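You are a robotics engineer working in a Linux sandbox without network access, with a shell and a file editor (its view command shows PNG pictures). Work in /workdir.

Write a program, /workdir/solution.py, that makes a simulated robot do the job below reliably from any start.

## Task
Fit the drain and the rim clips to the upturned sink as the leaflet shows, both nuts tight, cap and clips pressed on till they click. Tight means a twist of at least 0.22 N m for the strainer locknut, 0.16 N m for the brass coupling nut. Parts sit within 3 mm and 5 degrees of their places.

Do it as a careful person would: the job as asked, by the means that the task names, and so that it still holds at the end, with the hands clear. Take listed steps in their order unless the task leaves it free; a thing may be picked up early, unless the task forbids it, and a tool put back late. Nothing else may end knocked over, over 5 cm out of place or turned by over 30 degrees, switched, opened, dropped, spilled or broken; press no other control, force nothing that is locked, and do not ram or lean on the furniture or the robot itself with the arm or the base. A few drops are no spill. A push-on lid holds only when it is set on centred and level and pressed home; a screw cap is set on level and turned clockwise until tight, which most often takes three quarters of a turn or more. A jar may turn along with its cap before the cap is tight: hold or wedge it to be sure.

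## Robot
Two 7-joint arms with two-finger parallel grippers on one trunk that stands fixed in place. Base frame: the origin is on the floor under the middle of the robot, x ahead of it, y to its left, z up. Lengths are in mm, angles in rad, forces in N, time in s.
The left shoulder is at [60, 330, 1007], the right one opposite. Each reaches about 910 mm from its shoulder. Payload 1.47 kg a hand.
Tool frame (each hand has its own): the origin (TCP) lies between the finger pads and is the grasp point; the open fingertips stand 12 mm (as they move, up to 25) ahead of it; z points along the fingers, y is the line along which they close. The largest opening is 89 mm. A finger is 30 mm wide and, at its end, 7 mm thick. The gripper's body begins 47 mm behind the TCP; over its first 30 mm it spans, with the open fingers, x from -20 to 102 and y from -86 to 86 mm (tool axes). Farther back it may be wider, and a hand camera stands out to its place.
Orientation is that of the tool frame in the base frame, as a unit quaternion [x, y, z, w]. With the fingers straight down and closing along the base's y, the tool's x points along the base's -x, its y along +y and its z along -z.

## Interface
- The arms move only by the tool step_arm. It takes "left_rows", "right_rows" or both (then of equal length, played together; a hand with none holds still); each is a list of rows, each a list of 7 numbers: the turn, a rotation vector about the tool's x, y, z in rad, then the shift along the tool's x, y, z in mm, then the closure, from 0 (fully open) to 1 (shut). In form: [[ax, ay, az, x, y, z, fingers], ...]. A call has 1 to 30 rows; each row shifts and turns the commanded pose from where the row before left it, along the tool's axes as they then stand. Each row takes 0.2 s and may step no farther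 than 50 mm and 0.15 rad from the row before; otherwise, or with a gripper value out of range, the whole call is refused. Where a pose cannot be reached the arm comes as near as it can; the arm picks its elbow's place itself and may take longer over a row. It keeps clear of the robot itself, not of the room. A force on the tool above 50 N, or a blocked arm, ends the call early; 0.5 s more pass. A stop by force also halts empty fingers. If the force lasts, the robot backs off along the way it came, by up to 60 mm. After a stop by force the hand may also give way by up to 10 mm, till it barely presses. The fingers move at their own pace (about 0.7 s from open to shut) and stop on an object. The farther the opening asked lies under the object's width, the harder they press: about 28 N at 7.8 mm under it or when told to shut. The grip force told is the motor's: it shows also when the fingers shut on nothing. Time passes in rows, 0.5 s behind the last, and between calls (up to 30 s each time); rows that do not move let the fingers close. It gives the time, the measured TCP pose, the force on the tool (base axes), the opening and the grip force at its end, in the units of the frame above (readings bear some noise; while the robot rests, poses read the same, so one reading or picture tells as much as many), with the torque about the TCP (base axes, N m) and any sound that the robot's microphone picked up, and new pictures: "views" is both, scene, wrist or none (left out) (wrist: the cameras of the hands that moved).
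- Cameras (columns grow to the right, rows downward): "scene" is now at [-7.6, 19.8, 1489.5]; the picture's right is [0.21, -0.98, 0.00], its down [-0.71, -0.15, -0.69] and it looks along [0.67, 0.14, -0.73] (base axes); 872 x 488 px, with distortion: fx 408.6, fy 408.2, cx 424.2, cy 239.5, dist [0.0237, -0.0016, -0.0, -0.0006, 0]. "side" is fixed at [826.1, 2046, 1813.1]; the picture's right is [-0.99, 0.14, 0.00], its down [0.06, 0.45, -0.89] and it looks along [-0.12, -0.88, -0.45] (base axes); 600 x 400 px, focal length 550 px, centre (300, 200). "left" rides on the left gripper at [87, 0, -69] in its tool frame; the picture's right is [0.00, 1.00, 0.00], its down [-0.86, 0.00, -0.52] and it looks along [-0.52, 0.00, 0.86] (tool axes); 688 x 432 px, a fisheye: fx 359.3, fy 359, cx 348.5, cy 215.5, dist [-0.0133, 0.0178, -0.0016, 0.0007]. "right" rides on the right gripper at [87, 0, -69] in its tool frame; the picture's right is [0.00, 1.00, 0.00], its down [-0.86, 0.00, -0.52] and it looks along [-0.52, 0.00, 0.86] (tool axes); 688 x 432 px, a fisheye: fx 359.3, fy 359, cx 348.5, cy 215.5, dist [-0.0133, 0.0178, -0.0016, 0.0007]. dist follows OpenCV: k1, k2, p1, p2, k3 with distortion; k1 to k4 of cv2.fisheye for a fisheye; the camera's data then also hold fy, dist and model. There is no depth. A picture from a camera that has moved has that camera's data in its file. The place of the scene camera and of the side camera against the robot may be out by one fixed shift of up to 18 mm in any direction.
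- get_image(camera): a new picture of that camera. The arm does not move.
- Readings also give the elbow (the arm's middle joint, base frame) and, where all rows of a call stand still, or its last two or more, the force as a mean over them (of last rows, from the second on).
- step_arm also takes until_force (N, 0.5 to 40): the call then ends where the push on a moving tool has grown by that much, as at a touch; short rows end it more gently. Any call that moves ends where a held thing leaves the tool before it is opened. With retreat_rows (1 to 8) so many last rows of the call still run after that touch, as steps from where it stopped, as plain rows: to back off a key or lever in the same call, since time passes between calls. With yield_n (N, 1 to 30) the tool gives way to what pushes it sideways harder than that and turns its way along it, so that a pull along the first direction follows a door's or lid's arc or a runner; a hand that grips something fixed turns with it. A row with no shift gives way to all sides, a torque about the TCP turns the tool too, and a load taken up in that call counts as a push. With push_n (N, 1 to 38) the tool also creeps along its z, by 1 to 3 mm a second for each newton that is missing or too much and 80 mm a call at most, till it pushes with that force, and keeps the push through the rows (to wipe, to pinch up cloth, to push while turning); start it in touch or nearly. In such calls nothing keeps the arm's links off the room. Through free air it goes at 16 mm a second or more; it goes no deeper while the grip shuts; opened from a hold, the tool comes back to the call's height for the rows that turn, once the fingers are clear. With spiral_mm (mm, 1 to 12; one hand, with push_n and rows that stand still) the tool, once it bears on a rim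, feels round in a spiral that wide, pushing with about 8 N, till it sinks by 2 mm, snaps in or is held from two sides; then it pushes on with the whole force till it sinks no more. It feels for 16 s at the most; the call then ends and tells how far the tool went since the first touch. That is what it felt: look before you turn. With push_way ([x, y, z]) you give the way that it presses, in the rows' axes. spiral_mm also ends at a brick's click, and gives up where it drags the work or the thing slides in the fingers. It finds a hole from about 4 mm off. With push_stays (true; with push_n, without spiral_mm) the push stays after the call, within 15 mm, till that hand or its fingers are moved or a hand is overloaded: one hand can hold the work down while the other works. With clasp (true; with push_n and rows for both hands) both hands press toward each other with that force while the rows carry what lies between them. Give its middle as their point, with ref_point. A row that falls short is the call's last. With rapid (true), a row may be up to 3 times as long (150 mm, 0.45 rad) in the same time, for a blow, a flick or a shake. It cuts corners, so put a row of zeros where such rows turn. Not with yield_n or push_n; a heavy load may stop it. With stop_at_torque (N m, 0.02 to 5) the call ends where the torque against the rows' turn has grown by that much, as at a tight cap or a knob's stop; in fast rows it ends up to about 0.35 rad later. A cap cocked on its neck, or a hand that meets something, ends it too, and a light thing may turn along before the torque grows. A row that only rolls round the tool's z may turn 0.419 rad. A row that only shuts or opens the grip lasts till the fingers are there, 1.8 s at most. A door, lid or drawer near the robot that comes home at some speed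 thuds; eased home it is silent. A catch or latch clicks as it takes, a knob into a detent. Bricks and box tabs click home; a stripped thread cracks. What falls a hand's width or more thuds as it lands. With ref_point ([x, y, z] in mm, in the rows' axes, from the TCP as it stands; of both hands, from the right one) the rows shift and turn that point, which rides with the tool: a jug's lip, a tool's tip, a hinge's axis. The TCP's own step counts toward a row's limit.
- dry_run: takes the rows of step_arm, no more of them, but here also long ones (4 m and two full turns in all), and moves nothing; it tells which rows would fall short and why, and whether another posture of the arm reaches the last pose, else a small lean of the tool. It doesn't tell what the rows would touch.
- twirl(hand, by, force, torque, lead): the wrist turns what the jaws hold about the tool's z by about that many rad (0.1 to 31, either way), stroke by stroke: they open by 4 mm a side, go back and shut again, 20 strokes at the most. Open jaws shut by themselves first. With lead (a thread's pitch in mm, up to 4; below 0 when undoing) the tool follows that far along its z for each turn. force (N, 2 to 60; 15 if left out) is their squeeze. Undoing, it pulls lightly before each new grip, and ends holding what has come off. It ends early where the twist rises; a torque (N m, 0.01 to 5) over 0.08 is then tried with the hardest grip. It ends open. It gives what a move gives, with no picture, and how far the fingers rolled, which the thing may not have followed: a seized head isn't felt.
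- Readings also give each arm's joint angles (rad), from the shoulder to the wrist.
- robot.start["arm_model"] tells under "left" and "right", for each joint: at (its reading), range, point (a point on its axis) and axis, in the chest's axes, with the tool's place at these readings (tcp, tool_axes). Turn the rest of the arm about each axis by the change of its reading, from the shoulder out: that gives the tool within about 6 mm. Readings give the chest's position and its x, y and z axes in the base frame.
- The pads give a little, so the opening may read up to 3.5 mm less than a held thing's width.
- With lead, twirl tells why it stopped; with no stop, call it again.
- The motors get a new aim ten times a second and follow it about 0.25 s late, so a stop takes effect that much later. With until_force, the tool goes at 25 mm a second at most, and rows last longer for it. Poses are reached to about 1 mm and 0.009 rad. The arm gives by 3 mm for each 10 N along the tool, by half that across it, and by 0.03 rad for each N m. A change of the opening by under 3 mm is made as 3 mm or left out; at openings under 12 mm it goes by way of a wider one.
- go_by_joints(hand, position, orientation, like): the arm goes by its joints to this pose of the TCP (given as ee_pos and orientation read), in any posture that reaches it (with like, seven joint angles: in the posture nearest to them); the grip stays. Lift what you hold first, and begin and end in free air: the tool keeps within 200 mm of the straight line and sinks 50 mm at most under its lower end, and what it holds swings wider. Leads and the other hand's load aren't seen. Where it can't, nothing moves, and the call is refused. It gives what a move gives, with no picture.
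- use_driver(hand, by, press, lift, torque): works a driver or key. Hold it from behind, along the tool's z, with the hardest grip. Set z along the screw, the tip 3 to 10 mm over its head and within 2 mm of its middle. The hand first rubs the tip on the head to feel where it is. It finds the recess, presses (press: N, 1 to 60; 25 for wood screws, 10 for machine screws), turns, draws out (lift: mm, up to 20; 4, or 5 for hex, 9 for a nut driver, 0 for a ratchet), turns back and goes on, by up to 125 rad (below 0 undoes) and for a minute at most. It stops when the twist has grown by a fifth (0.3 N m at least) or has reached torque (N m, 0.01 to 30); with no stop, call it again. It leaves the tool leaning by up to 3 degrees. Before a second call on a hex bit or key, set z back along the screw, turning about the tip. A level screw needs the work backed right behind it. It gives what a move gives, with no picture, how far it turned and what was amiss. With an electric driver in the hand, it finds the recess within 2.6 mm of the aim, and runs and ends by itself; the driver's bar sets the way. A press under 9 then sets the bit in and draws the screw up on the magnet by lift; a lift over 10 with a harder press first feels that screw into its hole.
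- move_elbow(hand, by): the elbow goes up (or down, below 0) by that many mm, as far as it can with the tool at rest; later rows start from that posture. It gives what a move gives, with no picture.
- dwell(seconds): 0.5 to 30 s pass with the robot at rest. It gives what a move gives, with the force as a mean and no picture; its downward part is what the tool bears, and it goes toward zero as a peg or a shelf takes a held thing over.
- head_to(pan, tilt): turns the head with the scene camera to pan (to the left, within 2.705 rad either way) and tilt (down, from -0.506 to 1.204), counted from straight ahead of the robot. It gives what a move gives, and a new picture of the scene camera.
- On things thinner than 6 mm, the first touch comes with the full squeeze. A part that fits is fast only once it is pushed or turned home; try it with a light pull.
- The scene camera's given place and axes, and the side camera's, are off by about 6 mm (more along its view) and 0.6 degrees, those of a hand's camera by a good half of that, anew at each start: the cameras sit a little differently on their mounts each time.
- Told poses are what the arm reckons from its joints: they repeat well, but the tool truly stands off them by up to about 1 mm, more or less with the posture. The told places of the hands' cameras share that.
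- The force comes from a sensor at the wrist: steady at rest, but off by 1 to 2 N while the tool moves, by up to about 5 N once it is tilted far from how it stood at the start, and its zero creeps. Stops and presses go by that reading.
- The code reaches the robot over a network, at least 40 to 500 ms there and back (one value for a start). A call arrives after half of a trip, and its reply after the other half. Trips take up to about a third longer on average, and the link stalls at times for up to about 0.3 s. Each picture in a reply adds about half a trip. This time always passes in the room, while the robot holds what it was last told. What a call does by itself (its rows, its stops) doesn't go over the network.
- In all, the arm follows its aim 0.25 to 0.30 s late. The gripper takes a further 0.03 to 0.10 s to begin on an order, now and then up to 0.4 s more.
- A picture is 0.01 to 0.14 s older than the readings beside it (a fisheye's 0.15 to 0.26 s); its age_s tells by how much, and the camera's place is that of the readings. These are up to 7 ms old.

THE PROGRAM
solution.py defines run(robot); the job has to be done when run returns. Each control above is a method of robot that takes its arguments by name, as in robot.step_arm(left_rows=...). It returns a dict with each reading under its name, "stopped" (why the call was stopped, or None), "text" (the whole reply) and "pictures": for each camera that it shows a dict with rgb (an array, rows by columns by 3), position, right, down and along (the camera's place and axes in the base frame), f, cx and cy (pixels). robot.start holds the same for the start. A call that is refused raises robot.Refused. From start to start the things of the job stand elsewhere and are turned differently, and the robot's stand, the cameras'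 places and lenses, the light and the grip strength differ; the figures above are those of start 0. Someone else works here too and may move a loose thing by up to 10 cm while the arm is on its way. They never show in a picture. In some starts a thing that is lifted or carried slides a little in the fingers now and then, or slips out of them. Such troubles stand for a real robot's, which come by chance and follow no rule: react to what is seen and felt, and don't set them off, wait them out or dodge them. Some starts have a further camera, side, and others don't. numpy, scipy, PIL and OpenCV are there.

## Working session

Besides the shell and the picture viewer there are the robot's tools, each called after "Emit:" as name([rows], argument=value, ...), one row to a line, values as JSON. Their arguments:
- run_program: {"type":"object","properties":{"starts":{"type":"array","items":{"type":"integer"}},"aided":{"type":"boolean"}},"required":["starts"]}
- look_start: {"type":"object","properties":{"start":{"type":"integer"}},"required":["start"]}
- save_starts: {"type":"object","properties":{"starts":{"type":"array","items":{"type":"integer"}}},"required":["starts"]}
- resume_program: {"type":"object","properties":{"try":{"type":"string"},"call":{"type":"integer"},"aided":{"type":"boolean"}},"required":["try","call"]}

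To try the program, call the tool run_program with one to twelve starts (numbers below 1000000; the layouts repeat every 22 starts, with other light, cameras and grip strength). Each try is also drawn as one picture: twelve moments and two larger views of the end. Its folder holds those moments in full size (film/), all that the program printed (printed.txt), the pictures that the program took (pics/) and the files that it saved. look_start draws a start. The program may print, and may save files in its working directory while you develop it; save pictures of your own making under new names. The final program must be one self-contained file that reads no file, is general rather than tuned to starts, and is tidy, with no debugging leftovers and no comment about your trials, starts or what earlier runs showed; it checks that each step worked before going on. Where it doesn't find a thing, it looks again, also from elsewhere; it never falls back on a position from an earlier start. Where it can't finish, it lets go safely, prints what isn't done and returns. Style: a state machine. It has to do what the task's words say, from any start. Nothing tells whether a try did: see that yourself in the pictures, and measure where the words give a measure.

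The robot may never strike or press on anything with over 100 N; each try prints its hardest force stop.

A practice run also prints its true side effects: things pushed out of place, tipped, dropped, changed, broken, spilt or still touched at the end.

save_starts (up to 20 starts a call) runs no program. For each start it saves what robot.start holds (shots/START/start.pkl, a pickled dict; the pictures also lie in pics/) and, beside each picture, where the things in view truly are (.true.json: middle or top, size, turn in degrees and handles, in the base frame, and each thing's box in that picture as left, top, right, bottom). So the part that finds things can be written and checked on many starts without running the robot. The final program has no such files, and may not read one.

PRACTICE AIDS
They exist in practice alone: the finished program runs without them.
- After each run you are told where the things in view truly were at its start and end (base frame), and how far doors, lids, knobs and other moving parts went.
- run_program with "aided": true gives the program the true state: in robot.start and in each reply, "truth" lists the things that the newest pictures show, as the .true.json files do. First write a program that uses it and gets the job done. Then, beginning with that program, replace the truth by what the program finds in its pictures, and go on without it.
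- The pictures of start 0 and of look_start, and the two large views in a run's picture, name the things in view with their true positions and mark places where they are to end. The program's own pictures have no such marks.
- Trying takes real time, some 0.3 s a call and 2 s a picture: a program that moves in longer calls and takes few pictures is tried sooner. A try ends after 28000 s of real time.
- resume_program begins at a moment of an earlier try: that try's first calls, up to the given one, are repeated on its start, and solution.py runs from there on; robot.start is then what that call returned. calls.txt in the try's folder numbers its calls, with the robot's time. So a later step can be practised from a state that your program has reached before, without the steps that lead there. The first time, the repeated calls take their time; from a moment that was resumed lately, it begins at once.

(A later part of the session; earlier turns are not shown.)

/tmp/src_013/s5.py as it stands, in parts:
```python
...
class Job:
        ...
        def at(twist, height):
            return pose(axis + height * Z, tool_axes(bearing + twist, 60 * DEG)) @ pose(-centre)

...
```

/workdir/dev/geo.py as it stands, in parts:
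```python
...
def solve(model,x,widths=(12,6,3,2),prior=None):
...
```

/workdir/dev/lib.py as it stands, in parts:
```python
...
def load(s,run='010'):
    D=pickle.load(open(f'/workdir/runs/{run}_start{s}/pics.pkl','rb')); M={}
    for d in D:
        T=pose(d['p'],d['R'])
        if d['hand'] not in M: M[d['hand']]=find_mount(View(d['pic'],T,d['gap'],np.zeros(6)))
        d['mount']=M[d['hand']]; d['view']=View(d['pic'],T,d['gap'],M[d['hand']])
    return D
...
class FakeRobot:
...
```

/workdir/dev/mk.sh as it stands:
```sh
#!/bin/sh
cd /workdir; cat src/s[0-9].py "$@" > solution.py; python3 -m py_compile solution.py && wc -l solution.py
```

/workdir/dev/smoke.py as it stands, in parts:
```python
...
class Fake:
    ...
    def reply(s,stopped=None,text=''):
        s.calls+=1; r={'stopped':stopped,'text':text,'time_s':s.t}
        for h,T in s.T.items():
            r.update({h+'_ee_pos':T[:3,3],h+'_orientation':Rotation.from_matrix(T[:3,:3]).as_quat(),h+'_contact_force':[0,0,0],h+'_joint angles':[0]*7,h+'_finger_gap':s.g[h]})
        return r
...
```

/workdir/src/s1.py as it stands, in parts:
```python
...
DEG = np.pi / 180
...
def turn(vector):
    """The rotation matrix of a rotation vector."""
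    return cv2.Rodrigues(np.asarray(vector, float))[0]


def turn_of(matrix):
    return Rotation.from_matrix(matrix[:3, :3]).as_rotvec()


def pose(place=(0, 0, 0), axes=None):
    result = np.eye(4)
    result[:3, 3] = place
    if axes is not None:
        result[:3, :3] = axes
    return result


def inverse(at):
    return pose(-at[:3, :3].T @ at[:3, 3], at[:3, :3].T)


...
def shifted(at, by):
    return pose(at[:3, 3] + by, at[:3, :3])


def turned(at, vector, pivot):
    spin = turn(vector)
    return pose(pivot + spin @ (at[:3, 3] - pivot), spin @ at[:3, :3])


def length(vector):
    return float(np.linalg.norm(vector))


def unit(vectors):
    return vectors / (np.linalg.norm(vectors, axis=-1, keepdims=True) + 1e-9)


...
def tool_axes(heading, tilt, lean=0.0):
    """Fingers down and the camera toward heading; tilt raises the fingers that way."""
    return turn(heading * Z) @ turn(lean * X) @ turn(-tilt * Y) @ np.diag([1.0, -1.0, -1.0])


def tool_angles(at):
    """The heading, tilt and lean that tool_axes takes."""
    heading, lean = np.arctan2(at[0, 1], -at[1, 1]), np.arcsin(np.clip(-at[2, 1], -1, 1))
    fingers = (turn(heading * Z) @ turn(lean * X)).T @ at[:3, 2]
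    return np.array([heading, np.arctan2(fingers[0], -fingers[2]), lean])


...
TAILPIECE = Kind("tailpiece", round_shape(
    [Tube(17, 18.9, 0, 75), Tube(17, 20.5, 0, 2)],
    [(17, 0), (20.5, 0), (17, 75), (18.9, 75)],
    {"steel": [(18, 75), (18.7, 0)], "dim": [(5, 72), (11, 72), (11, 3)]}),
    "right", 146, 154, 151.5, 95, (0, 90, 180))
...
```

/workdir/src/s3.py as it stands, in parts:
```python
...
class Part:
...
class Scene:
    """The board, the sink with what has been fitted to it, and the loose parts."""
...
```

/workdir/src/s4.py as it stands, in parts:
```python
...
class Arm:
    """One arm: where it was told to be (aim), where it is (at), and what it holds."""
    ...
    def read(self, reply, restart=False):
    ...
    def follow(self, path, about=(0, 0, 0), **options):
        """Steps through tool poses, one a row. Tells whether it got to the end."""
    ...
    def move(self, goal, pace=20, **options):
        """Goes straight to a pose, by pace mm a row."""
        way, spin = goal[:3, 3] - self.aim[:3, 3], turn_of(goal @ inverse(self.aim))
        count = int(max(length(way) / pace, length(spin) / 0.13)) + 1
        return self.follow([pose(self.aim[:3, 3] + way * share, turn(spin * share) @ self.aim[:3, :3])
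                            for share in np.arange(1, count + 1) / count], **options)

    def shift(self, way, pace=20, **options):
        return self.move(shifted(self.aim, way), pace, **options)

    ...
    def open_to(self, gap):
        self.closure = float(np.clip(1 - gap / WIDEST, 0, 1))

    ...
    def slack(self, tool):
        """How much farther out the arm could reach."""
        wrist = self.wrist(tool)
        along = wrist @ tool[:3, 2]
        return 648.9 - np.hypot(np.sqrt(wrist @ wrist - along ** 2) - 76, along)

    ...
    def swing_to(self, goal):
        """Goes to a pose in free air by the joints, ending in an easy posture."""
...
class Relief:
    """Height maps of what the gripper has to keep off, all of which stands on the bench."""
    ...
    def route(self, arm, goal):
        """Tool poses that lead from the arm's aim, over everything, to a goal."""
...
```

```bash
cd /workdir && cat dev/lib.py; cat dev/smoke.py; cat /tmp/v5.py; ls /tmp/*.py; cat runs/013_start1/calls.txt | head -30; wc -l runs/013_start1/calls.txt
```

```text
import pickle,glob,time,sys
for n in sorted(glob.glob('/workdir/src/s[0-9].py')): exec(compile(open(n).read(),n,'exec'))
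from PIL import Image
np.set_printoptions(precision=2, suppress=True, linewidth=200)
_m={}
def load(s,run='010'):
    D=pickle.load(open(f'/workdir/runs/{run}_start{s}/pics.pkl','rb')); M={}
    for d in D:
        T=pose(d['p'],d['R'])
        if d['hand'] not in M: M[d['hand']]=find_mount(View(d['pic'],T,d['gap'],np.zeros(6)))
        d['mount']=M[d['hand']]; d['view']=View(d['pic'],T,d['gap'],M[d['hand']])
    return D
NAMES={'gasket':GASKET,'fiber':FIBRE,'locknut':LOCKNUT,'washer':WASHER,'chrome':TAILPIECE,'brass':BRASS_NUT,'cap':CAP,'clip':CLIP}
def kind_of(o):
    for k,v in NAMES.items():
        if k in o['name']: return v
def draw(view,items,at=None,half=60,k=3,others=(),text=''):
    c=view.project(np.asarray(at,float)); x0,y0=int(c[0]-half),int(c[1]-half)
    M=np.array([[k,0,-k*x0+(k-1)/2],[0,k,-k*y0+(k-1)/2]],float); n=int(2*half*k)
    im=cv2.warpAffine(view.picture['rgb'],M,(n,n),flags=cv2.INTER_CUBIC); im=(255*(im/255.)**0.8).astype(np.uint8)
    for (sh,T),col in zip(items,[(0,255,0),(255,0,255),(0,255,255),(255,255,0)]*9):
        P,_=view.outline(sh,T,list(others)+[i for i in items if i[1] is not T])
        for u in (view.project(P)-[x0,y0])*k+(k-1)/2: cv2.circle(im,tuple(np.round(u*16).astype(int)),14,col,-1,cv2.LINE_AA,4)
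    im=im[::-1,::-1].copy(); cv2.putText(im,text,(3,12),0,0.42,(255,255,0),1); return im
def tile(ims,cols,out='/tmp/a.png'):
    h=max(i.shape[0] for i in ims); w=max(i.shape[1] for i in ims)
    W=np.zeros((h*((len(ims)+cols-1)//cols),w*cols,3),np.uint8)
    for k,i in enumerate(ims): W[(k//cols)*h:(k//cols)*h+i.shape[0],(k%cols)*w:(k%cols)*w+i.shape[1]]=i
    Image.fromarray(W).save(out)
STARTS=(0,1,2,3,4,5,7,8,13,15,18,21)
def cy_of(D):
    return [o for o in D[0]['rep']['truth'] if 'bar sink' in o['name']][0]['centre'][1]
class FakeRobot:
    start=pickle.load(open('/workdir/shots/0/start.pkl','rb'))
def truth_things(s):
    import json
    T={}
    for f in glob.glob(f'/workdir/shots/{s}/pics/*.true.json'):
        j=json.load(open(f)); j=j['things'] if isinstance(j,dict) else j
        for o in j: T[o['name'],tuple(o['centre'])]=o
    return list(T.values())
def truth_scene(s):
    T=truth_things(s)
    cy=([o['centre'][1] for o in T if 'board' in o['name'] or 'bar sink' in o['name']]+[o['centre'][1]-215 for o in T if kind_of(o) in(GASKET,LOCKNUT)]+[o['centre'][1]-307 for o in T if kind_of(o) in(FIBRE,WASHER)])[0]
    S=Scene(pose([710,cy,752]))
    for k,c in((GASKET,(590,215)),(FIBRE,(590,307)),(LOCKNUT,(685,215)),(WASHER,(685,307)),(CAP,(590,-215)),(BRASS_NUT,(590,-307)),(TAILPIECE,(685,-215))):
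        if not any(kind_of(o) is k for o in T): S.loose.append(Part(k,S.settled(k,np.array([c[0],c[1]+cy,760.]),np.eye(3))))
    for o in T:
        k=kind_of(o)
        if not k: continue
        c=np.array(o['centre'],float); ax=np.eye(3)
        if k is CLIP:
            ax=turn(Z*o['yaw']*DEG)@turn(Y*np.pi/2)@turn(Z*np.pi/2) if o['tilt']>45 else np.eye(3)
            if o['tilt']>45 and c[2]<757: ax=turn(old_slope(S,k,c))@ax
        S.loose.append(Part(k,S.settled(k,c,ax)))
    return S
def looks(run):
    L=pickle.load(open(f'/workdir/runs/{run}/looks.pkl','rb'))
    for d in L:
        d['pic']['rgb']=cv2.imdecode(d['pic']['rgb'],1)
        d['view']=View(d['pic'],d['tool'],d['gap'],d['mount'])
        if abs(d['home'][1,3])==134: d['home']=shifted(d['home'],Y*np.sign(d['home'][1,3]))
    return L
KINDS={k.name:k for k in DRAIN_PARTS+[CLIP]}
def scene_of(d):
    S=Scene(d['board']); S.sink=d['sink']; S.fitted=[Part(KINDS[n],a) for n,a in d['fitted']]; S.loose=[Part(KINDS[n],a) for n,a in d['loose']]; return S
def old_slope(self, kind, place):
    around = circle(kind.radius, 0, 3)[:, :3]
    rise = self.ground(place + around)[1] @ around * 2 / (around ** 2).sum()
    return unit(np.cross(rise, Z)) * np.arctan(min(0.85 * length(rise), 0.6))
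exec(open('/workdir/dev/lib.py').read())
class Fake:
    class Refused(Exception): pass
    def __init__(s,n):
        s.start=pickle.load(open(f'/workdir/shots/{n}/start.pkl','rb')); s.t=0; s.calls=0; s.minslack=1e9
        s.T={h:pose(s.start[h+'_ee_pos'],Rotation.from_quat(s.start[h+'_orientation']).as_matrix()) for h in('left','right')}; s.g={h:88.8 for h in s.T}; s.n=0
    def reply(s,stopped=None,text=''):
        s.calls+=1; r={'stopped':stopped,'text':text,'time_s':s.t}
        for h,T in s.T.items():
            r.update({h+'_ee_pos':T[:3,3],h+'_orientation':Rotation.from_matrix(T[:3,:3]).as_quat(),h+'_contact_force':[0,0,0],h+'_joint angles':[0]*7,h+'_finger_gap':s.g[h]})
        return r
    def go_by_joints(s,hand,position,orientation,like): s.T[hand]=pose(position,Rotation.from_quat(orientation).as_matrix()); s.t+=4; return s.reply()
    def twirl(s,hand,**k): s.t+=100; s.T[hand]=shifted(s.T[hand],-Z*0); return s.reply('torque')
    def step_arm(s,left_rows=None,right_rows=None,ref_point=(0,0,0),rapid=False,**k):
        h='left' if left_rows else 'right'; rows=left_rows or right_rows; assert 1<=len(rows)<=30; import json; json.dumps([rows,k,list(ref_point)]); a=J.arms[h]
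        for r in rows:
            st=pose(np.add(r[3:6],ref_point),turn(r[:3]))@pose(-np.array(ref_point,float)); m=3 if rapid else 1
            assert length(st[:3,3])<=50*m and length(r[:3])<=0.15*m,(r,J.name); s.T[h]=s.T[h]@st; s.t+=0.2
            sl=a.slack(s.T[h])
            if sl<0: print('   slack %.0f'%sl,J.name,J.step.kind.name if J.steps else '')
            if J.name in('carry','search','approach','set_down','finish','plan') and J.scene.loose:
                pass
        s.t+=0.65; g=88.8*(1-rows[-1][6]); s.g[h]=g if not s.width or g>s.width else s.width
        if 'stop_at_torque' in k: s.n+=1; return s.reply('torque' if s.n>8 or J.name=='wind_locknut' else None)
        return s.reply(text='heard: snap' if 'push_n' in k and J.name=='press_home' else '')
    width=0
for n in eval(sys.argv[1]):
    TS=truth_scene(n); F=Fake(n); J=Job(F); t0=time.time()
    Arm.look=lambda s: (s.wait(),type('V',(),{'tool':s.at}))[1]
    find_sink=lambda v: TS.sink
    def survey(s,view,kinds,sites,tipped):
        for p in TS.loose:
            if p.kind in kinds and min(np.linalg.norm(sites[:,:2]-p.middle[:2],axis=1))<30 and p not in s.loose and not getattr(p,'seen',0): s.loose.append(p); p.seen=1
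    Scene.survey=survey; Scene.study=lambda s,v,p:p; Scene.sight=lambda *a:True
    Scene.on_place=lambda s,v,k,h:Part(k,shifted(s.sink@h,Z*(0 if J.step.fast or k in(WASHER,FIBRE) else 3)))
    find_in_hand=lambda v,k,e:Part(k,e)
    if not hasattr(Arm,'oshut'): Arm.oshut=Arm.shut; Arm.olet=Arm.let_go; Arm.ofeel=Arm.feel
    def shut(s,w): F.width=w; s.oshut(w)
    def let(s,g): F.width=0; s.olet(g)
    def feel(s,goal,force=4):
        if J.name=='press_ring': goal=shifted(goal,3*Z)
        return s.ofeel(goal,force)
    Arm.shut,Arm.let_go,Arm.feel=shut,let,feel; Arm.press=lambda s,f,d:-Z
    state=J.locate; log=[]
    while state:
        J.name=state.__name__; log.append('%s %.0f'%(J.name,F.t))
        try: state=state()
        except Trouble as e: state=J.after(e,state)
    if len(sys.argv)>2: print(', '.join(log))
    print(n,'sim %.0f calls %d cpu %.0f'%(F.t,F.calls,time.time()-t0),flush=True)
exec(open('/workdir/dev/lib.py').read())
want=sys.argv[1].split(',')
ims=[]
for s in(0,1,5,7,18):
    L=looks('013_start%d'%s); cnt={}
    for d in L:
        if d['state']!='carry' or not any(w in d['kind'] for w in want): continue
        k=KINDS[d['kind']]; cnt[k]=cnt.get(k,0)+1
        if cnt[k]>(4 if k is CLIP else 1): continue
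        S=scene_of(d); v=d['view']
        seen=find_in_hand(v,k,v.tool@d['held'])
        ok=S.sight(v,k,d['home'],3,[(k.shape,seen.at)])
        t=min([o for o in d['truth'] if kind_of(o) is k],key=lambda o:length(o['centre']-seen.middle))
        sk=[o['centre'] for o in d['truth'] if 'bar sink' in o['name']][0]
        e1=seen.middle-t['centre']; e2=(S.sink@d['home'])[:2,3]-d['home'][:2,3]-sk[:2]
        print(s,d['n'],k.name[:8],'sc %.2f'%seen.score,'err',e1.round(1),'sl %.0f/%d'%(slant(seen.at)/DEG,t['tilt']),ok,'place err',e2.round(1),'yaw %.1f'%(turn_of(S.sink)[2]/DEG),'rel',(e1[:2]-e2).round(1),'slid',((seen.middle-apply(v.tool@d['held'],k.middle))@v.tool[:3,:3]).round(1))
        ims.append(draw(v,[(k.shape,seen.at),(landmark(k,d['home'][:3,3]),S.sink)],at=seen.middle,half=130,k=1.3,text='%d %d'%(s,d['n'])))
tile(ims[:12],4)
/tmp/c.py
/tmp/l.py
/tmp/t.py
/tmp/t1.py
/tmp/t10.py
/tmp/t2.py
/tmp/t3.py
/tmp/t4.py
/tmp/t5.py
/tmp/t6.py
/tmp/t7.py
/tmp/t8.py
/tmp/t9.py
/tmp/v.py
/tmp/v1.py
/tmp/v10.py
/tmp/v11.py
/tmp/v12.py
/tmp/v2.py
/tmp/v3.py
/tmp/v4.py
/tmp/v5.py
/tmp/v6.py
/tmp/v7.py
/tmp/v8.py
/tmp/v9.py
1 3.3 s go_by_joints
2 7.0 s go_by_joints
3 8.2 s step_arm
4 12.6 s step_arm
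5 13.8 s step_arm
6 29.7 s step_arm
7 30.8 s step_arm
8 32.5 s step_arm
9 33.6 s step_arm
10 34.7 s step_arm
11 38.0 s step_arm
12 39.4 s step_arm
13 43.5 s step_arm
14 44.6 s step_arm
15 47.3 s step_arm
16 48.4 s step_arm
17 50.4 s step_arm
18 51.6 s step_arm
19 52.7 s step_arm
20 53.9 s step_arm
21 55.2 s step_arm
22 56.6 s step_arm
23 58.8 s step_arm
24 60.1 s step_arm
25 61.7 s step_arm
26 62.9 s step_arm
27 64.0 s step_arm
28 66.4 s step_arm
29 68.9 s step_arm
30 71.5 s step_arm
484 runs/013_start1/calls.txt
```

```bash
cd /workdir && grep -n -A14 "wind_nut" runs/013_start1/printed.txt | cut -c1-200 | head -60; echo; grep -n -B12 -A8 "fell short" runs/013_start5/printed.txt | cut -c1-200 | head -60; ls runs/013_start1
```

```text
163:433 wind_nut
164-   feel left 0.0 [697.5 133.3 914.3] f [ 0.8  2.2 -0.6]  
165:!! coupling nut, wind_nut: the fingers did not get hold of it
166-555 recover
167-558 inspect
168-   look 29 l [673.  141.8 955.9] -16/60/0
169-   on_place coupling nut [707.9 130.1 896.6] sl 2 sc 0.65 err [-1.1  0.1  0.6] tilt 0
170:564 wind_nut
171-   feel left 0.0 [696.5 133.9 905. ] f [ 0.6  2.2 -0.8]  
172-   > 587.3  stopped in row 9 (left hand): the torque grew by the amount asked; the commanded pose is now the measured one
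173-   > 593.3  stopped in row 4 (left hand): the torque grew by the amount asked; the commanded pose is now the measured one
174-598 inspect
175-   look 30 l [673.8 140.4 956.9] -16/60/0
176-   on_place coupling nut [707.9 131.6 895.7] sl 1 sc 0.69 err [-1.1  0.6  0.7] tilt 0
177-coupling nut fitted
178-601 begin
179-601 search
180-   look 31 r [ 605.9 -143.  1025.3] 0/31/0
181-   survey rim cl [667.6 540.8] 0.82; rim cl [684.1 512.7] 0.79; cap [590.2 -83.9] 0.58; rim cl [ 762.7 -114.1] 0.81; rim cl [ 762.9 -217.4] 0.80; rim cl [ 499.  -134.5] 0.40
182-616 plan
183-616 approach right 4/60/0 w 44.6 c 0.1 
184-   look 32 r [554.3 -86.7 823. ] 4/60/0

80-   push 26 [ -0.  -0. -10.] [712.2 180.  884. ] f [-14.2   3.6  25.8] gap 56.4 clicks 0
81-   push 38 [ -0.  -0. -10.] [714.1 179.5 880.2] f [-14.4   3.4  35.3] gap 61.5 clicks 0
82-!! rubber gasket, press_ring: it does not go down
83-181 recover
84-184 inspect
85-   look 11 l [711.3 181.3 930. ] -15/0/0
86-   on_place rubber gasket [711.7 179.  867.6] sl 8 sc 0.80 err [-0.3 -0.  -1.4] tilt 14
87-188 press_ring
88-   feel left 19.9 [710.3 180.8 895.5] f [0.9 1.4 1.7]  
89-   push 15 [ -0.  -0. -10.] [710.6 179.  880.4] f [-2.4  0.5  7.4] gap 52.9 clicks 0
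90-   push 26 [ -0.  -0. -10.] [711.7 178.9 879. ] f [-10.9   1.3  26.2] gap 50.3 clicks 0
91-203 inspect
92:!! rubber gasket, inspect: the arm fell short
93-204 recover
94-206 inspect
95-   look 12 l [710.5 180.3 930.4] -15/0/0
96-   on_place rubber gasket [712.8 178.6 854.1] sl 0 sc 0.74 err [-0.2  0.6  0.1] tilt 0
97-rubber gasket fitted
98-210 begin
99-210 plan
100-210 approach left 13/0/0 w 60 c 0.0 
--
216-516 grasp
217-   feel left 0.0 [ 581.  -132.6  777.1] f [-0.1  1.6 -2.9]  
218-   shut 54.5 54.7
219-523 carry
220-   look 32 r [ 655.2  125.5 1014.9] 45/60/0
221-   in hand coupling nut [662.8 133.2 998.3] sl 0 sc 0.82 err [-0.2 -0.8  0.3] tilt 0 slid [-0.1  0.  -0. ] [0.  0.4 0.1]
222-   sight True [709.8 180.3 752. ] -0.1 [[711.0, 180.0, 824.0]]
223-528 align
224-   look 33 r [ 688.   158.8 1007.1] 45/60/0
225-   in hand coupling nut [695.6 166.6 990.4] sl 1 sc 0.79 err [-0.4  0.6 -0.6] tilt 0 slid [-0.1 -0.   0.1] [0.  0.2 0. ]
226-   sight True [709.4 180.7 752. ] -0.1 [[711.0, 180.0, 824.0]]
227-534 insert
228:!! coupling nut, insert: the arm fell short
229-534 recover
230-536 carry
231-   look 34 r [ 656.1  128.2 1014.5] 45/59/0
232-   in hand coupling nut [663.8 135.7 997.7] sl 0 sc 0.82 err [-0.2 -0.3 -0.3] tilt 1 slid [-0.  0.  0.] [0.  0.4 0.1]
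233-   sight True [709.9 180.5 752. ] -0.1 [[711.0, 180.0, 824.0]]
234-538 align
235-   look 35 r [ 685.2  157.3 1007.4] 45/59/0
236-   in hand coupling nut [692.8 164.7 990.5] sl 0 sc 0.78 err [-0.2  0.7 -0.5] tilt 2 slid [ 0. -0. -0.] [0.  0.2 0.1]
237-   sight True [709.3 181.  752. ] -0.1 [[711.0, 180.0, 824.0]]
238-545 insert
239:!! coupling nut, insert: the arm fell short
240-545 recover
241-546 carry
242-   look 36 r [ 655.   127.9 1014.3] 45/59/0
243-   in hand coupling nut [662.6 135.3 997.3] sl 0 sc 0.82 err [-0.4 -0.7 -0.7] tilt 2 slid [-0.   0.   0.1] [0.  0.4 0. ]
244-   sight True [710.  180.2 752. ] -0.1 [[711.0, 180.0, 824.0]]
245-549 align
246-   look 37 r [ 684.3  155.5 1007. ] 45/58/-1
247-   in hand coupling nut [691.9 162.8 989.9] sl 0 sc 0.79 err [-0.1 -0.2 -0.1] tilt 2 slid [-0.1 -0.  -0. ] [0.  0.1 0. ]
248-   sight True [709.4 180.3 752. ] -0.1 [[711.0, 180.0, 824.0]]
249-553 insert
250:!! coupling nut, insert: the arm fell short
251-553 recover
252-555 set_down
253-   feel left 4.0 [ 583.3 -131.7  778. ] f [ 0.4  1.8 -2.2] part [ 592.7 -127.     0.4]
calls.txt
film
film.png
looks.pkl
pics
printed.txt
solution.py
```

```bash
cd /workdir && for s in 0 1 3 5 7 8 13 18; do echo "== $s"; sed -n '1,/rubber gasket fitted/p' runs/013_start$s/printed.txt | grep -E "press_ring|push|feel|on_place|!!|>|fitted" | cut -c1-170 | head -22; done
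```

```text
== 0
   feel left 0.0 [589.2 318.4 786.2] f [0.1 0.1 0. ]  
!! rubber gasket, grasp: the fingers did not get hold of it
   feel left 0.0 [588.6 318.  785.2] f [-0.2 -0.1 -0.3]  
   on_place rubber gasket [709.2 129.9 873.3] sl 0 sc 0.77 err [-0.8 -0.1 -0.7] tilt 1
71 press_ring
   feel left 22.6 [709.6 129.2 898. ] f [ 0.  -0.1  0.4]  
   push 15 [ -0.  -0. -10.] [710.9 128.6 893.9] f [-3.1  0.1 12.6] gap 54.1 clicks 0
   push 26 [ -0.  -0. -10.] [710.6 128.9 877.7] f [-7.9  2.1 25.8] gap 52.8 clicks 0
!! rubber gasket, inspect: the arm fell short
   on_place rubber gasket [710.3 130.2 854.1] sl 3 sc 0.76 err [-0.7  0.2  0.1] tilt 0
rubber gasket fitted
== 1
   feel left 0.0 [589.4 319.5 785.8] f [-0.1  0.2 -0.3]  
   on_place rubber gasket [709.8 130.3 873.7] sl 2 sc 0.81 err [-0.2  0.3 -0.3] tilt 3
60 press_ring
   feel left 23.4 [710.6 130.7 898.3] f [-0.6  0.7  0.8]  
   push 15 [ -0.  -0. -10.] [710.4 130.1 895. ] f [-6.8  2.2 14. ] gap 54.3 clicks 0
   > 71.5  stopped in row 7 (left hand): the held thing left the tool; the commanded pose is now the measured one
   push 26 [ -0.  -0. -10.] [710.3 130.  878.7] f [-1.   0.9  0.8] gap 50.7 clicks 0
   on_place rubber gasket [710.1 130.2 853.2] sl 1 sc 0.81 err [ 0.1  0.2 -0.8] tilt 0
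rubber gasket fitted
== 3
   feel left 0.0 [590.2 320.2 785.8] f [0.  0.2 0.1]  
   on_place rubber gasket [710.   81.3 873.8] sl 3 sc 0.77 err [-0.   0.3 -1.2] tilt 4
62 press_ring
   feel left 22.2 [710.5  80.  897.4] f [-0.2  0.   0.1]  
   push 15 [ -0.  -0. -10.] [711.   79.8 879.5] f [-0.4 -0.1  6.3] gap 53.3 clicks 0
   push 26 [ -0.  -0. -10.] [710.9  79.5 877.8] f [-10.7   3.2  26. ] gap 53.3 clicks 0
!! rubber gasket, inspect: the arm fell short
   on_place rubber gasket [711.   80.4 853.9] sl 1 sc 0.75 err [ 0.   0.4 -0.1] tilt 0
rubber gasket fitted
== 5
   feel left 0.0 [589.9 369.1 785.5] f [ 0.1 -0.1  0.2]  
   on_place rubber gasket [710.8 179.2 878.9] sl 7 sc 0.84 err [-0.2  0.2 -0.1] tilt 7
52 press_ring
   feel left 26.4 [710.8 180.7 901.6] f [0.1 0.9 1.4]  
   push 15 [ -0.  -0. -10.] [710.4 178.9 899.7] f [-4.5  0.9 14.3] gap 54.4 clicks 0
   push 26 [ -0.  -0. -10.] [710.8 179.  897.1] f [-8.8  1.1 24.5] gap 54.1 clicks 0
   push 38 [ -0.  -0. -10.] [710.8 179.  896.9] f [-15.7   2.1  37.6] gap 54.4 clicks 0
!! rubber gasket, press_ring: it does not go down
   on_place rubber gasket [710.6 179.9 868.8] sl 8 sc 0.82 err [-0.4 -0.1 -1.2] tilt 17
71 press_ring
   feel left 28.0 [710.5 180.7 902.9] f [0.4 0.2 1.1]  
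   push 15 [ -0.  -0. -10.] [710.5 180.8 900.2] f [-4.8  0.7 14.4] gap 54.7 clicks 0
   push 26 [ -0.  -0. -10.] [711.9 181.1 884.8] f [-12.1   2.2  24.5] gap 56.4 clicks 0
   push 38 [ -0.  -0. -10.] [714.4 180.3 880.7] f [-13.2   2.5  34. ] gap 62.4 clicks 0
!! rubber gasket, press_ring: it does not go down
   on_place rubber gasket [712.4 179.1 868.6] sl 9 sc 0.81 err [-0.6  0.1 -1.4] tilt 17
95 press_ring
   feel left 22.4 [710.4 180.4 897.7] f [ 0.  -0.3  1.1]  
   push 15 [ -0.  -0. -10.] [710.5 180.3 895.9] f [-7.4  1.9 15.7] gap 54.7 clicks 0
   push 26 [ -0.  -0. -10.] [710.6 180.5 895.6] f [-12.5   3.   25.6] gap 54.4 clicks 0
   push 38 [ -0.  -0. -10.] [710.6 180.5 895.5] f [-19.9   4.4  39.1] gap 55.3 clicks 0
!! rubber gasket, press_ring: it does not go down
== 7
   feel left 0.0 [588.3 320.6 785.9] f [-0.1 -0.1 -0.1]  
   > 45.4  stopped in row 14 (left hand): the held thing left the tool; the commanded pose is now the measured one
!! rubber gasket, carry: it slipped out of the fingers
   on_place None
   feel left 0.0 [644.6 133.2 877.5] f [ 0.  -0.6  0. ]  
   on_place rubber gasket [710.6 131.5 877.8] sl 6 sc 0.73 err [-0.4  1.5 -2.2] tilt 9
92 press_ring
   feel left 27.6 [710.3 131.4 902.8] f [ 0.  -0.2 -0.3]  
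   push 15 [ -0.  -0. -10.] [711.1 131.9 900.3] f [-2.6  1.6 14.3] gap 54.0 clicks 0
   push 26 [ -0.  -0. -10.] [710.2 131.1 882.3] f [-1.5 -0.2  3.6] gap 50.4 clicks 0
   push 38 [ -0.  -0. -10.] [711.7 130.7 877.4] f [-11.4   2.1  37.4] gap 52.4 clicks 0
!! rubber gasket, inspect: the arm fell short
   on_place rubber gasket [711.7 131.6 852. ] sl 2 sc 0.67 err [-0.3  1.6 -2. ] tilt 0
rubber gasket fitted
== 8
   feel left 0.0 [589.6 321.  785.1] f [-0.2  0.1  0.1]  
   on_place rubber gasket [710.2  81.1 874.3] sl 3 sc 0.80 err [ 0.2  0.1 -1.7] tilt 3
54 press_ring
   feel left 25.4 [709.6  80.1 900.4] f [-0.4 -0.6  0.8]  
   push 15 [ -0.  -0. -10.] [710.1  78.9 896.4] f [-3.9 -0.4 12.4] gap 51.9 clicks 0
   push 26 [ -0.  -0. -10.] [710.8  79.6 876.6] f [-11.    3.5  26.2] gap 53.7 clicks 0
!! rubber gasket, inspect: the arm fell short
   on_place rubber gasket [710.5  79.6 852.6] sl 3 sc 0.73 err [ 0.5 -0.4 -1.4] tilt 0
rubber gasket fitted
== 13
   feel left 0.0 [590.3 321.9 785.3] f [-0.2 -0.2  0.8]  
   on_place rubber gasket [710.9  82.1 875.4] sl 2 sc 0.83 err [-0.1  1.1 -0.6] tilt 2
59 press_ring
   feel left 25.8 [710.5  81.2 901. ] f [0.1 0.  0.8]  
   push 15 [ -0.  -0. -10.] [710.1  79.6 899.4] f [-7.3  1.1 14.9] gap 54.8 clicks 0
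   push 26 [ -0.  -0. -10.] [711.1  80.1 895.8] f [-8.5  2.9 23.8] gap 54.0 clicks 0
   push 38 [ -0.  -0. -10.] [711.5  79.8 878.1] f [-5.4  1.3 18.7] gap 51.6 clicks 0
!! rubber gasket, inspect: the arm fell short
   on_place rubber gasket [711.3  81.3 854.2] sl 2 sc 0.82 err [1.3 1.3 0.2] tilt 0
rubber gasket fitted
== 18
   feel left 0.0 [588.6 319.9 786.1] f [ 0.2 -0.1  0.6]  
   on_place rubber gasket [710.2 129.5 875.6] sl 3 sc 0.82 err [-0.8  0.5  0.6] tilt 3
56 press_ring
   feel left 24.8 [709.7 130.3 900.5] f [-0.2 -0.2  0.6]  
   push 15 [ -0.  -0. -10.] [710.4 130.3 898.3] f [-5.1  1.8 14.4] gap 54.4 clicks 0
   push 26 [ -0.  -0. -10.] [711.6 128.8 897.8] f [-10.5   1.8  26.3] gap 52.5 clicks 0
   > 68.3  stopped in row 5 (left hand): the held thing left the tool; the commanded pose is now the measured one
   push 38 [ -0.  -0. -10.] [712.5 130.1 900.4] f [-4.8  0.8  4.3] gap 46.8 clicks 0
!! rubber gasket, press_ring: it does not go down
   on_place rubber gasket [712.  129.3 873.1] sl 1 sc 0.81 err [-1.   0.3  0.1] tilt 1
76 press_ring
   feel left 22.4 [710.7 130.8 897.6] f [-1.1  0.5  1.1]  
   push 15 [ -0.  -0. -10.] [711.1 130.7 895.7] f [-5.2  2.2 15.4] gap 55.6 clicks 0
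   push 26 [ -0.  -0. -10.] [711.5 130.7 895.2] f [-9.3  2.9 26.2] gap 56.5 clicks 0
   push 38 [ -0.  -0. -10.] [711.6 130.7 894.2] f [-15.7   5.3  38.7] gap 57.5 clicks 0
!! rubber gasket, press_ring: it does not go down
   on_place rubber gasket [712.1 129.7 871.7] sl 1 sc 0.79 err [-0.9  0.7  0.7] tilt 1
100 press_ring
   feel left 20.6 [710.2 130.4 896.3] f [-0.2  0.2  1.1]  
   push 15 [ -0.  -0. -10.] [710.2 130.7 895.5] f [-8.9  2.9 15.1] gap 54.4 clicks 0
   push 26 [ -0.  -0. -10.] [709.9 130.5 889.9] f [-12.8   4.2  24.4] gap 53.1 clicks 0
   push 38 [ -0.  -0. -10.] [710.6 130.2 878.6] f [-20.2   6.8  38. ] gap 53.5 clicks 0
```

```bash
cd /workdir && awk '$2>515 && $2<540' runs/013_start5/calls.txt; sed -n 205,216p runs/013_start5/printed.txt | cut -c1-200
cat > dev/e10.py <<'EOF'

np.set_printoptions(precision=2, suppress=True, linewidth=220)
def run(robot):
    a = Arm(robot, 'right'); a.closure = 1 - 44.5 / 88.8
    def say(tag):
        print(tag, a.at[:3, 3], tool_angles(a.at) / DEG, 'aim', a.aim[:3, 3], 'q', a.joints, 'elbow', a.reply['right_elbow'], 'slack %.0f' % a.slack(a.at))
    say('start'); print(robot.start['text'][:900])
    print([j['range'] for j in robot.start['arm_model']['right']['joints']] if 'arm_model' in robot.start else None)
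    ahead = turn(45 * DEG * Z) @ X
    w = (25 * ahead) @ a.aim[:3, :3]
    print('DRY', robot.dry_run(right_rows=[[0, 0, 0, *w.tolist(), a.closure]])['text'][:900])
    home = a.at
    a.shift(20 * Z + 25 * ahead); say('out'); print(a.reply['text'][:500])
    a.shift(-60 * ahead); say('back')
    a.aim = a.at
    goal = pose(np.array([703., 173., 1030.]), tool_axes(45 * DEG, 60 * DEG))
    a.swing_to(shifted(goal, -60 * ahead)); say('swung')
    a.move(goal); say('goal'); print(a.reply['text'][:300])
    for h in (30, 60, 75):
        g = pose(goal[:3, 3], tool_axes(h * DEG, 60 * DEG)); a.move(g); say('h%d' % h)
EOF
python3 - <<'EOF'
import pickle
s=pickle.load(open('/workdir/shots/0/start.pkl','rb'))
print(s['arm_model']['right'])
EOF
```

```text
250 515.6 s step_arm
251 516.5 s step_arm
252 518.0 s step_arm
253 518.9 s step_arm
254 521.7 s step_arm
255 522.8 s step_arm
256 527.4 s step_arm
257 528.2 s step_arm
258 531.0 s step_arm
259 532.7 s step_arm
260 534.2 s step_arm
261 535.9 s step_arm
262 537.5 s step_arm
263 538.4 s step_arm
   press 19 8.0 [ -0.2  -1.6 -23.5] [701.2 172.  957.3] clicks 0
506 release
509 inspect
   look 30 r [ 682.6  152.8 1004.1] 45/60/0
   on_place tailpiece [709.3 180.  935.4] sl 0 sc 0.89 err [-0.7 -0.   0.4] tilt 0
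tailpiece fitted
512 begin
512 plan
512 approach right 24/60/0 w 54.5 c 0.0 
   look 31 r [ 554.8 -140.4  823.1] 23/60/0
   study coupling nut [ 590.7 -127.7  760.5] sl 0 sc 0.83 err [-0.3 -0.7  0.5] tilt 0
516 grasp
{'at': [0.50248, 0.15778, 0.20874, 1.52402, -0.03299, 1.46328, -2.42863], 'range': [[-3.05433, 3.05433], [-2.02458, 2.05949], [-3.05433, 3.05433], [-0.05236, 3.15905], [-3.05433, 3.05433], [-1.65806, 3.10669], [-3.05433, 3.05433]], 'point': [[60.0, -330.0, 0.0], [60.0, -330.0, 0.0], [100.4, -307.8, 289.4], [139.6, -273.9, 281.3], [405.3, -47.8, 321.5], [405.3, -47.8, 321.5], [462.8, 1.9, 224.5]], 'axis': [[0.0, 0.0, 1.0], [-0.4817, 0.8764, 0.0], [0.1377, 0.0757, 0.9876], [-0.6505, 0.7588, 0.0326], [0.7525, 0.6497, -0.1075], [-0.6535, 0.7569, -0.0002], [0.0, -0.0002, -1.0]], 'slides': [False, False, False, False, False, False, False], 'tcp': [462.8, 1.8, 74.7], 'tool_axes': [[-1.0, 0.0008, 0.0], [0.0008, 1.0, -0.0002], [0.0, -0.0002, -1.0]]}
```

```bash
cd /workdir && sed -i "/arm_model/d" dev/e10.py && dev/mk.sh dev/e10.py
```

```text
1739 solution.py
```

Emit:
resume_program(try="013_start5", call=260, aided=true)

```text
start 5: the program ran to its end; ended at 543 s after 9 calls; force stops 0; side effects: sink nut is still touched; picture: runs/014_start5/film.png
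truly, at the start (base frame, mm): rubber drain gasket middle [590.0, 395.0, 762.0], turned -90.0 degrees; fiber friction ring middle [590.0, 487.0, 761.0], turned -90.0 degrees; flanged tailpiece washer middle [685.0, 487.0, 766.0], turned -90.0 degrees; chrome tailpiece middle [736.0, -38.0, 789.0], turned 36.0 degrees; strainer locknut middle [685.0, 395.0, 766.0], turned -90.0 degrees; brass coupling nut middle [590.0, -127.0, 760.0], turned -90.0 degrees; pipe dust cap middle [590.0, -35.0, 760.0], turned -90.0 degrees; sink rim clip middle [745.0, 505.0, 759.0], turned 23.0 degrees; sink rim clip middle [630.0, 588.0, 759.0], turned 7.0 degrees; sink rim clip middle [627.0, -240.0, 759.0], turned -170.0 degrees; sink rim clip middle [753.0, -93.0, 759.0], turned 128.0 degrees; upturned bar sink middle [710.0, 180.0, 824.0], turned -90.0 degrees; sink kit board middle [710.0, 180.0, 750.0], turned -90.0 degrees
truly, at the end (base frame, mm): rubber drain gasket middle [711.0, 180.0, 854.0], turned -110.0 degrees; fiber friction ring middle [711.0, 180.0, 857.0], turned -122.0 degrees; flanged tailpiece washer middle [710.0, 180.0, 900.0], turned -120.0 degrees; chrome tailpiece middle [710.0, 180.0, 935.0], turned 56.0 degrees; strainer locknut middle [711.0, 180.0, 865.0], turned -130.0 degrees; brass coupling nut middle [689.0, 160.0, 1012.0], turned -68.0 degrees; pipe dust cap middle [591.0, -35.0, 760.0], turned -90.0 degrees; sink rim clip middle [746.0, 505.0, 759.0], turned 23.0 degrees; sink rim clip middle [631.0, 588.0, 759.0], turned 8.0 degrees; sink rim clip middle [628.0, -240.0, 759.0], turned -170.0 degrees; sink rim clip middle [754.0, -94.0, 759.0], turned 128.0 degrees; upturned bar sink middle [711.0, 180.0, 824.0], turned -90.0 degrees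; sink kit board middle [711.0, 180.0, 750.0], turned -90.0 degrees; sink leaflet middle [1060.0, 226.0, 873.0], turned -76.0 degrees
t_contact_force: [-0.1, 1.1, -3.8]
right_wrist_torque: [0.17, -0.21, -0.09]
right_finger_gap: 54.7
right_finger_force: 27.2
right_joint angles: [0.703, 1.121, -0.709, 0.487, -1.976, -0.7, 2.517]
right_elbow: [296.1, -173.9, 1097.9]
right joints allow a turn about the tool's z of: [0.698, -5.585]
chest position: [0.0, -0.1, 1007.0]
chest axes: [[1.0, 0.0, 0.0], [0.0, 1.0, 0.0], [0.0, 0.0, 1.0]]
head pan, tilt: [0.246, 0.817]
DRY right hand would fall short: row 1 (row 1: the arm is stretched; short by 25.0 mm and 0.0 rad; another posture of the arm reaches the last pose)
out [ 687.9  158.5 1006.6] [44.74 59.86  0.45] aim [ 705.58  176.18 1026.4 ] q [ 0.7   1.12 -0.71  0.49 -1.98 -0.7   2.52] elbow [296.1, -174.1, 1099.2] slack 101
time_s: 535.1
left_ee_pos: [511.4, 611.5, 1021.0]
left_orientation: [0.93, 0.264, 0.247, -0.068]
left_contact_force: [-0.2, 0.2, 0.2]
left_wrist_torque: [-0.03, -0.02, -0.01]
left_finger_gap: 88.4
left_finger_force: 0.0
left_joint angles: [-0.244, -0.154, -0.307, 2.248, -0.08, 0.524, 0.052]
left_elbow: [61.0, 347.1, 1304.1]
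right_ee_pos: [687.9, 158.5, 1006.6]
right_orientation: [0.802, 0.328, 0.46, -0.193]
right_contact_force: [-0.1, 1.1, -3.8]
right_wrist_torque: [0.18, -0.22, -0.08]
right_fin
back [ 645.5  116.6 1006.6] [44.81 59.93  0.36] aim [ 663.15  133.75 1026.4 ] q [ 0.49  0.6  -0.03  1.4  -1.93 -0.31  1.8 ] elbow [245.2, -233.2, 1219.0] slack 160
swung [ 660.6  129.9 1029.4] [44.91 60.   -0.29] aim [ 660.57  130.57 1030.  ] q [ 0.72  0.72 -0.39  1.13 -2.   -0.48  2.1 ] elbow [246.9, -194.0, 1195.0] slack 137
goal [ 682.6  153.1 1030. ] [44.99 59.95 -0.16] aim [ 703.  173. 1030.] q [ 0.7   1.08 -0.68  0.47 -2.05 -0.73  2.56] elbow [294.0, -176.0, 1109.1] slack 105
time_s: 538.9
left_ee_pos: [511.2, 611.7, 1020.8]
left_orientation: [0.93, 0.264, 0.247, -0.068]
left_contact_force: [-0.2, 0.3, 0.4]
left_wrist_torque: [-0.05, -0.01, -0.02]
left_finger_gap: 88.4
left_finger_force: 0.0
left_joint angles: [-0.244, -0.154, -0.307, 2.25, -0.08, 0.522, 0.051]
left_elbo
h30 [ 682.8  152.1 1030.1] [29.83 60.01 -0.24] aim [ 703.  173. 1030.] q [ 0.9   1.13 -1.09  0.48 -2.12 -0.71  3.05] elbow [268.1, -144.0, 1111.0] slack 106
h60 [ 681.1  152.4 1029.5] [48.12 60.18 -0.06] aim [ 703.  173. 1030.] q [ 0.7   1.11 -0.84  0.47 -1.8  -0.79  2.43] elbow [299.0, -180.9, 1105.2] slack 106
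h75 [ 681.4  152.2 1028.7] [48.51 60.11 -0.11] aim [ 703.  173. 1030.] q [ 0.69  1.11 -0.83  0.47 -1.79 -0.8   2.41] elbow [299.0, -181.8, 1104.0] slack 106
```

```bash
cd /workdir && cat > /tmp/ik.py <<'EOF'
exec(open('/workdir/dev/lib.py').read())
st=FakeRobot.start
def fk(hand,q):
    m=st['arm_model'][hand]; T=np.eye(4)
    for qi,a,p,ax in zip(q,m['at'],m['point'],m['axis']):
        T=T@turned(np.eye(4),unit(np.array(ax))*(qi-a),np.array(p))
    return pose(st['chest position'])@T@pose(m['tcp'],np.array(m['tool_axes']).T)
def ik(hand,goal,q0):
    q=np.array(q0,float)
    for _ in range(100):
        def e(q):
            T=fk(hand,q); return np.append((goal-T)[:3,3]/300,turn_of(goal@inverse(T)))
        e0=e(q); J=np.stack([(e0-e(q+1e-4*d))/1e-4 for d in np.eye(7)],1)
        q+=J.T@np.linalg.solve(J@J.T+0.01*np.eye(6),e0)
    return q,length(e0)
if __name__=='__main__':
    T=fk('right',[0.703,1.121,-0.709,0.487,-1.976,-0.7,2.517]); print(T[:3,3],tool_angles(T)/DEG)
    for p,h,t in(([703,173,1030],45,60),([660,130,1030],45,60),([703,173,1007],45,60),([701,172,957],45,60),([581,-132,777],24,60),([510,-250,1022],10,30),([703,173,1030],45,45),([703,173,1030],30,45)):
        g=pose(p,tool_axes(h*DEG,t*DEG)); print(p,h,t,*ik('right',g,[np.arctan2(p[1]+330,p[0]-60),0.3,0,1.6,0,0.7,0]))
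EOF
python3 /tmp/ik.py; head -c 1500 runs/014_start5/printed.txt
```

```text
[ 688.53  157.87 1005.95] [44.7  59.79  0.4 ]
[703, 173, 1030] 45 60 [ 0.47  0.72  0.28  1.39  0.09  0.01 -0.3 ] 8.678666906919938e-16
[660, 130, 1030] 45 60 [ 0.3   0.54  0.43  1.73  0.08 -0.12 -0.32] 7.571869480579116e-16
[703, 173, 1007] 45 60 [ 0.45  0.76  0.3   1.41  0.05 -0.04 -0.29] 7.420422730548816e-16
[701, 172, 957] 45 60 [ 0.43  0.83  0.31  1.44 -0.04 -0.14 -0.23] 1.2318431943978567e-15
[581, -132, 777] 24 60 [ 0.36  0.77 -0.05  2.41 -0.11 -1.09  0.03] 5.98838745283542e-16
[510, -250, 1022] 10 30 [ 0.18 -0.41 -0.    2.49 -0.    0.54  0.  ] 1.2079459807850365e-15
[703, 173, 1030] 45 45 [ 0.6   0.76  0.08  1.13  0.1   0.48 -0.22] 8.097513300567568e-16
[703, 173, 1030] 30 45 [ 0.74  0.76 -0.1   1.12 -0.12  0.49  0.25] 1.7322802364927187e-15
start [ 687.9  158.5 1006.4] [44.74 59.86  0.45] aim [ 687.9  158.5 1006.4] q [ 0.7   1.12 -0.71  0.49 -1.98 -0.7   2.52] elbow [296.1, -173.9, 1097.9] slack 101
time_s: 534.2
left_ee_pos: [511.4, 611.5, 1021.0]
left_orientation: [0.93, 0.264, 0.247, -0.068]
left_contact_force: [-0.1, 0.3, 0.4]
left_wrist_torque: [-0.04, 0.01, -0.01]
left_finger_gap: 88.4
left_finger_force: 0.0
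left_joint angles: [-0.244, -0.154, -0.307, 2.248, -0.08, 0.524, 0.052]
left_elbow: [61.0, 347.1, 1304.1]
right_ee_pos: [687.9, 158.5, 1006.4]
right_orientation: [0.802, 0.328, 0.46, -0.193]
right_contact_force: [-0.1, 1.1, -3.8]
right_wrist_torque: [0.17, -0.21, -0.09]
right_finger_gap: 54.7
right_finger_force: 27.2
right_joint angles: [0.703, 1.121, -0.709, 0.487, -1.976, -0.7, 2.517]
right_elbow: [296.1, -173.9, 1097.9]
right joints allow a turn about the tool's z of: [0.698, -5.585]
chest position: [0.0, -0.1, 1007.0]
chest axes: [[1.0, 0.0, 0.0], [0.0, 1.0, 0.0], [0.0, 0.0, 1.0]]
head pan, tilt: [0.246, 0.817]
DRY right hand would fall short: row 1 (row 1: the arm is stretched; short by 25.0 mm and 0.0 rad; another posture of the arm reaches the last pose)
out [ 687.9  158.5 1006.6] [44.74 59.86  0.45] aim [ 705.58  176.18 1026.4 ] q [ 0.7   1.12 -0.71  0.49 -1.98 -0.7   2.52] elbow [296.1, -174.1, 1099.2] slack 101
time_s: 535.1
left_ee_pos: [511.4, 611.5, 1021.0]
left_orientation: [0.93, 0.264, 0.247, -0.068]
left_contact_force: [-0.2, 0.2, 0.2]
left_wrist_torque: [-0.03, -0.02, -0.01]
left_fing
```

```bash
cd /workdir && cat > dev/e10.py <<'EOF'

np.set_printoptions(precision=2, suppress=True, linewidth=220)
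def run(robot):
    a = Arm(robot, 'right'); l = Arm(robot, 'left')
    S = Scene(pose([710, 180, 752])); S.fitted = [Part(TAILPIECE, pose(146 * Z))]
    l.swing_to(pose([510, 610, 1022], tool_axes(0.5, 30 * DEG)))
    park = pose([510, -250, 1022], tool_axes(10 * DEG, 30 * DEG))
    def say(tag, g):
        print('  ', tag, 'miss %.1f' % length((g - a.at)[:3, 3]), 'q', a.joints)
    def go(tag, g):
        a.follow(Relief(S).route(a, g)); say(tag, g)
        if length((g - a.at)[:3, 3]) > 3:
            if not shown: print([r for r in a.reply['text'].splitlines() if not r.startswith(('left_', 'right_', 'chest'))]); shown.append(1)
            a.aim = a.at
    shown = []
    a.open_to(55)
    for hp, h, t in ((24, 45, 60), (21, 37.7, 60), (21, 30, 60), (24, 45, 45), (21, 37.7, 45), (21, 30, 45), (36, 37.7, 52), (6, 37.7, 52)):
        print(hp, h, t)
        a.swing_to(park); say('park', park)
        go('pick', pose([581, -132, 815], tool_axes(hp * DEG, t * DEG)))
        ahead = turn(h * DEG * Z) @ X
        hover = pose(np.array([710, 180, 1012]) - 11 * ahead, tool_axes(h * DEG, t * DEG))
        go('carry', shifted(hover, 12 * Z - 65 * ahead))
        a.move(hover); say('hover', hover)
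        if length((hover - a.at)[:3, 3]) > 3:
            a.aim = a.at; a.shift(80 * Z - 30 * ahead); a.aim = a.at
            up = shifted(hover, 75 * Z); a.swing_to(up); say('swung', up)
            a.move(hover); say('hover', hover); a.aim = a.at
        a.shift(60 * Z - 80 * ahead); a.aim = a.at
EOF
dev/mk.sh dev/e10.py
```

```text
1749 solution.py
```

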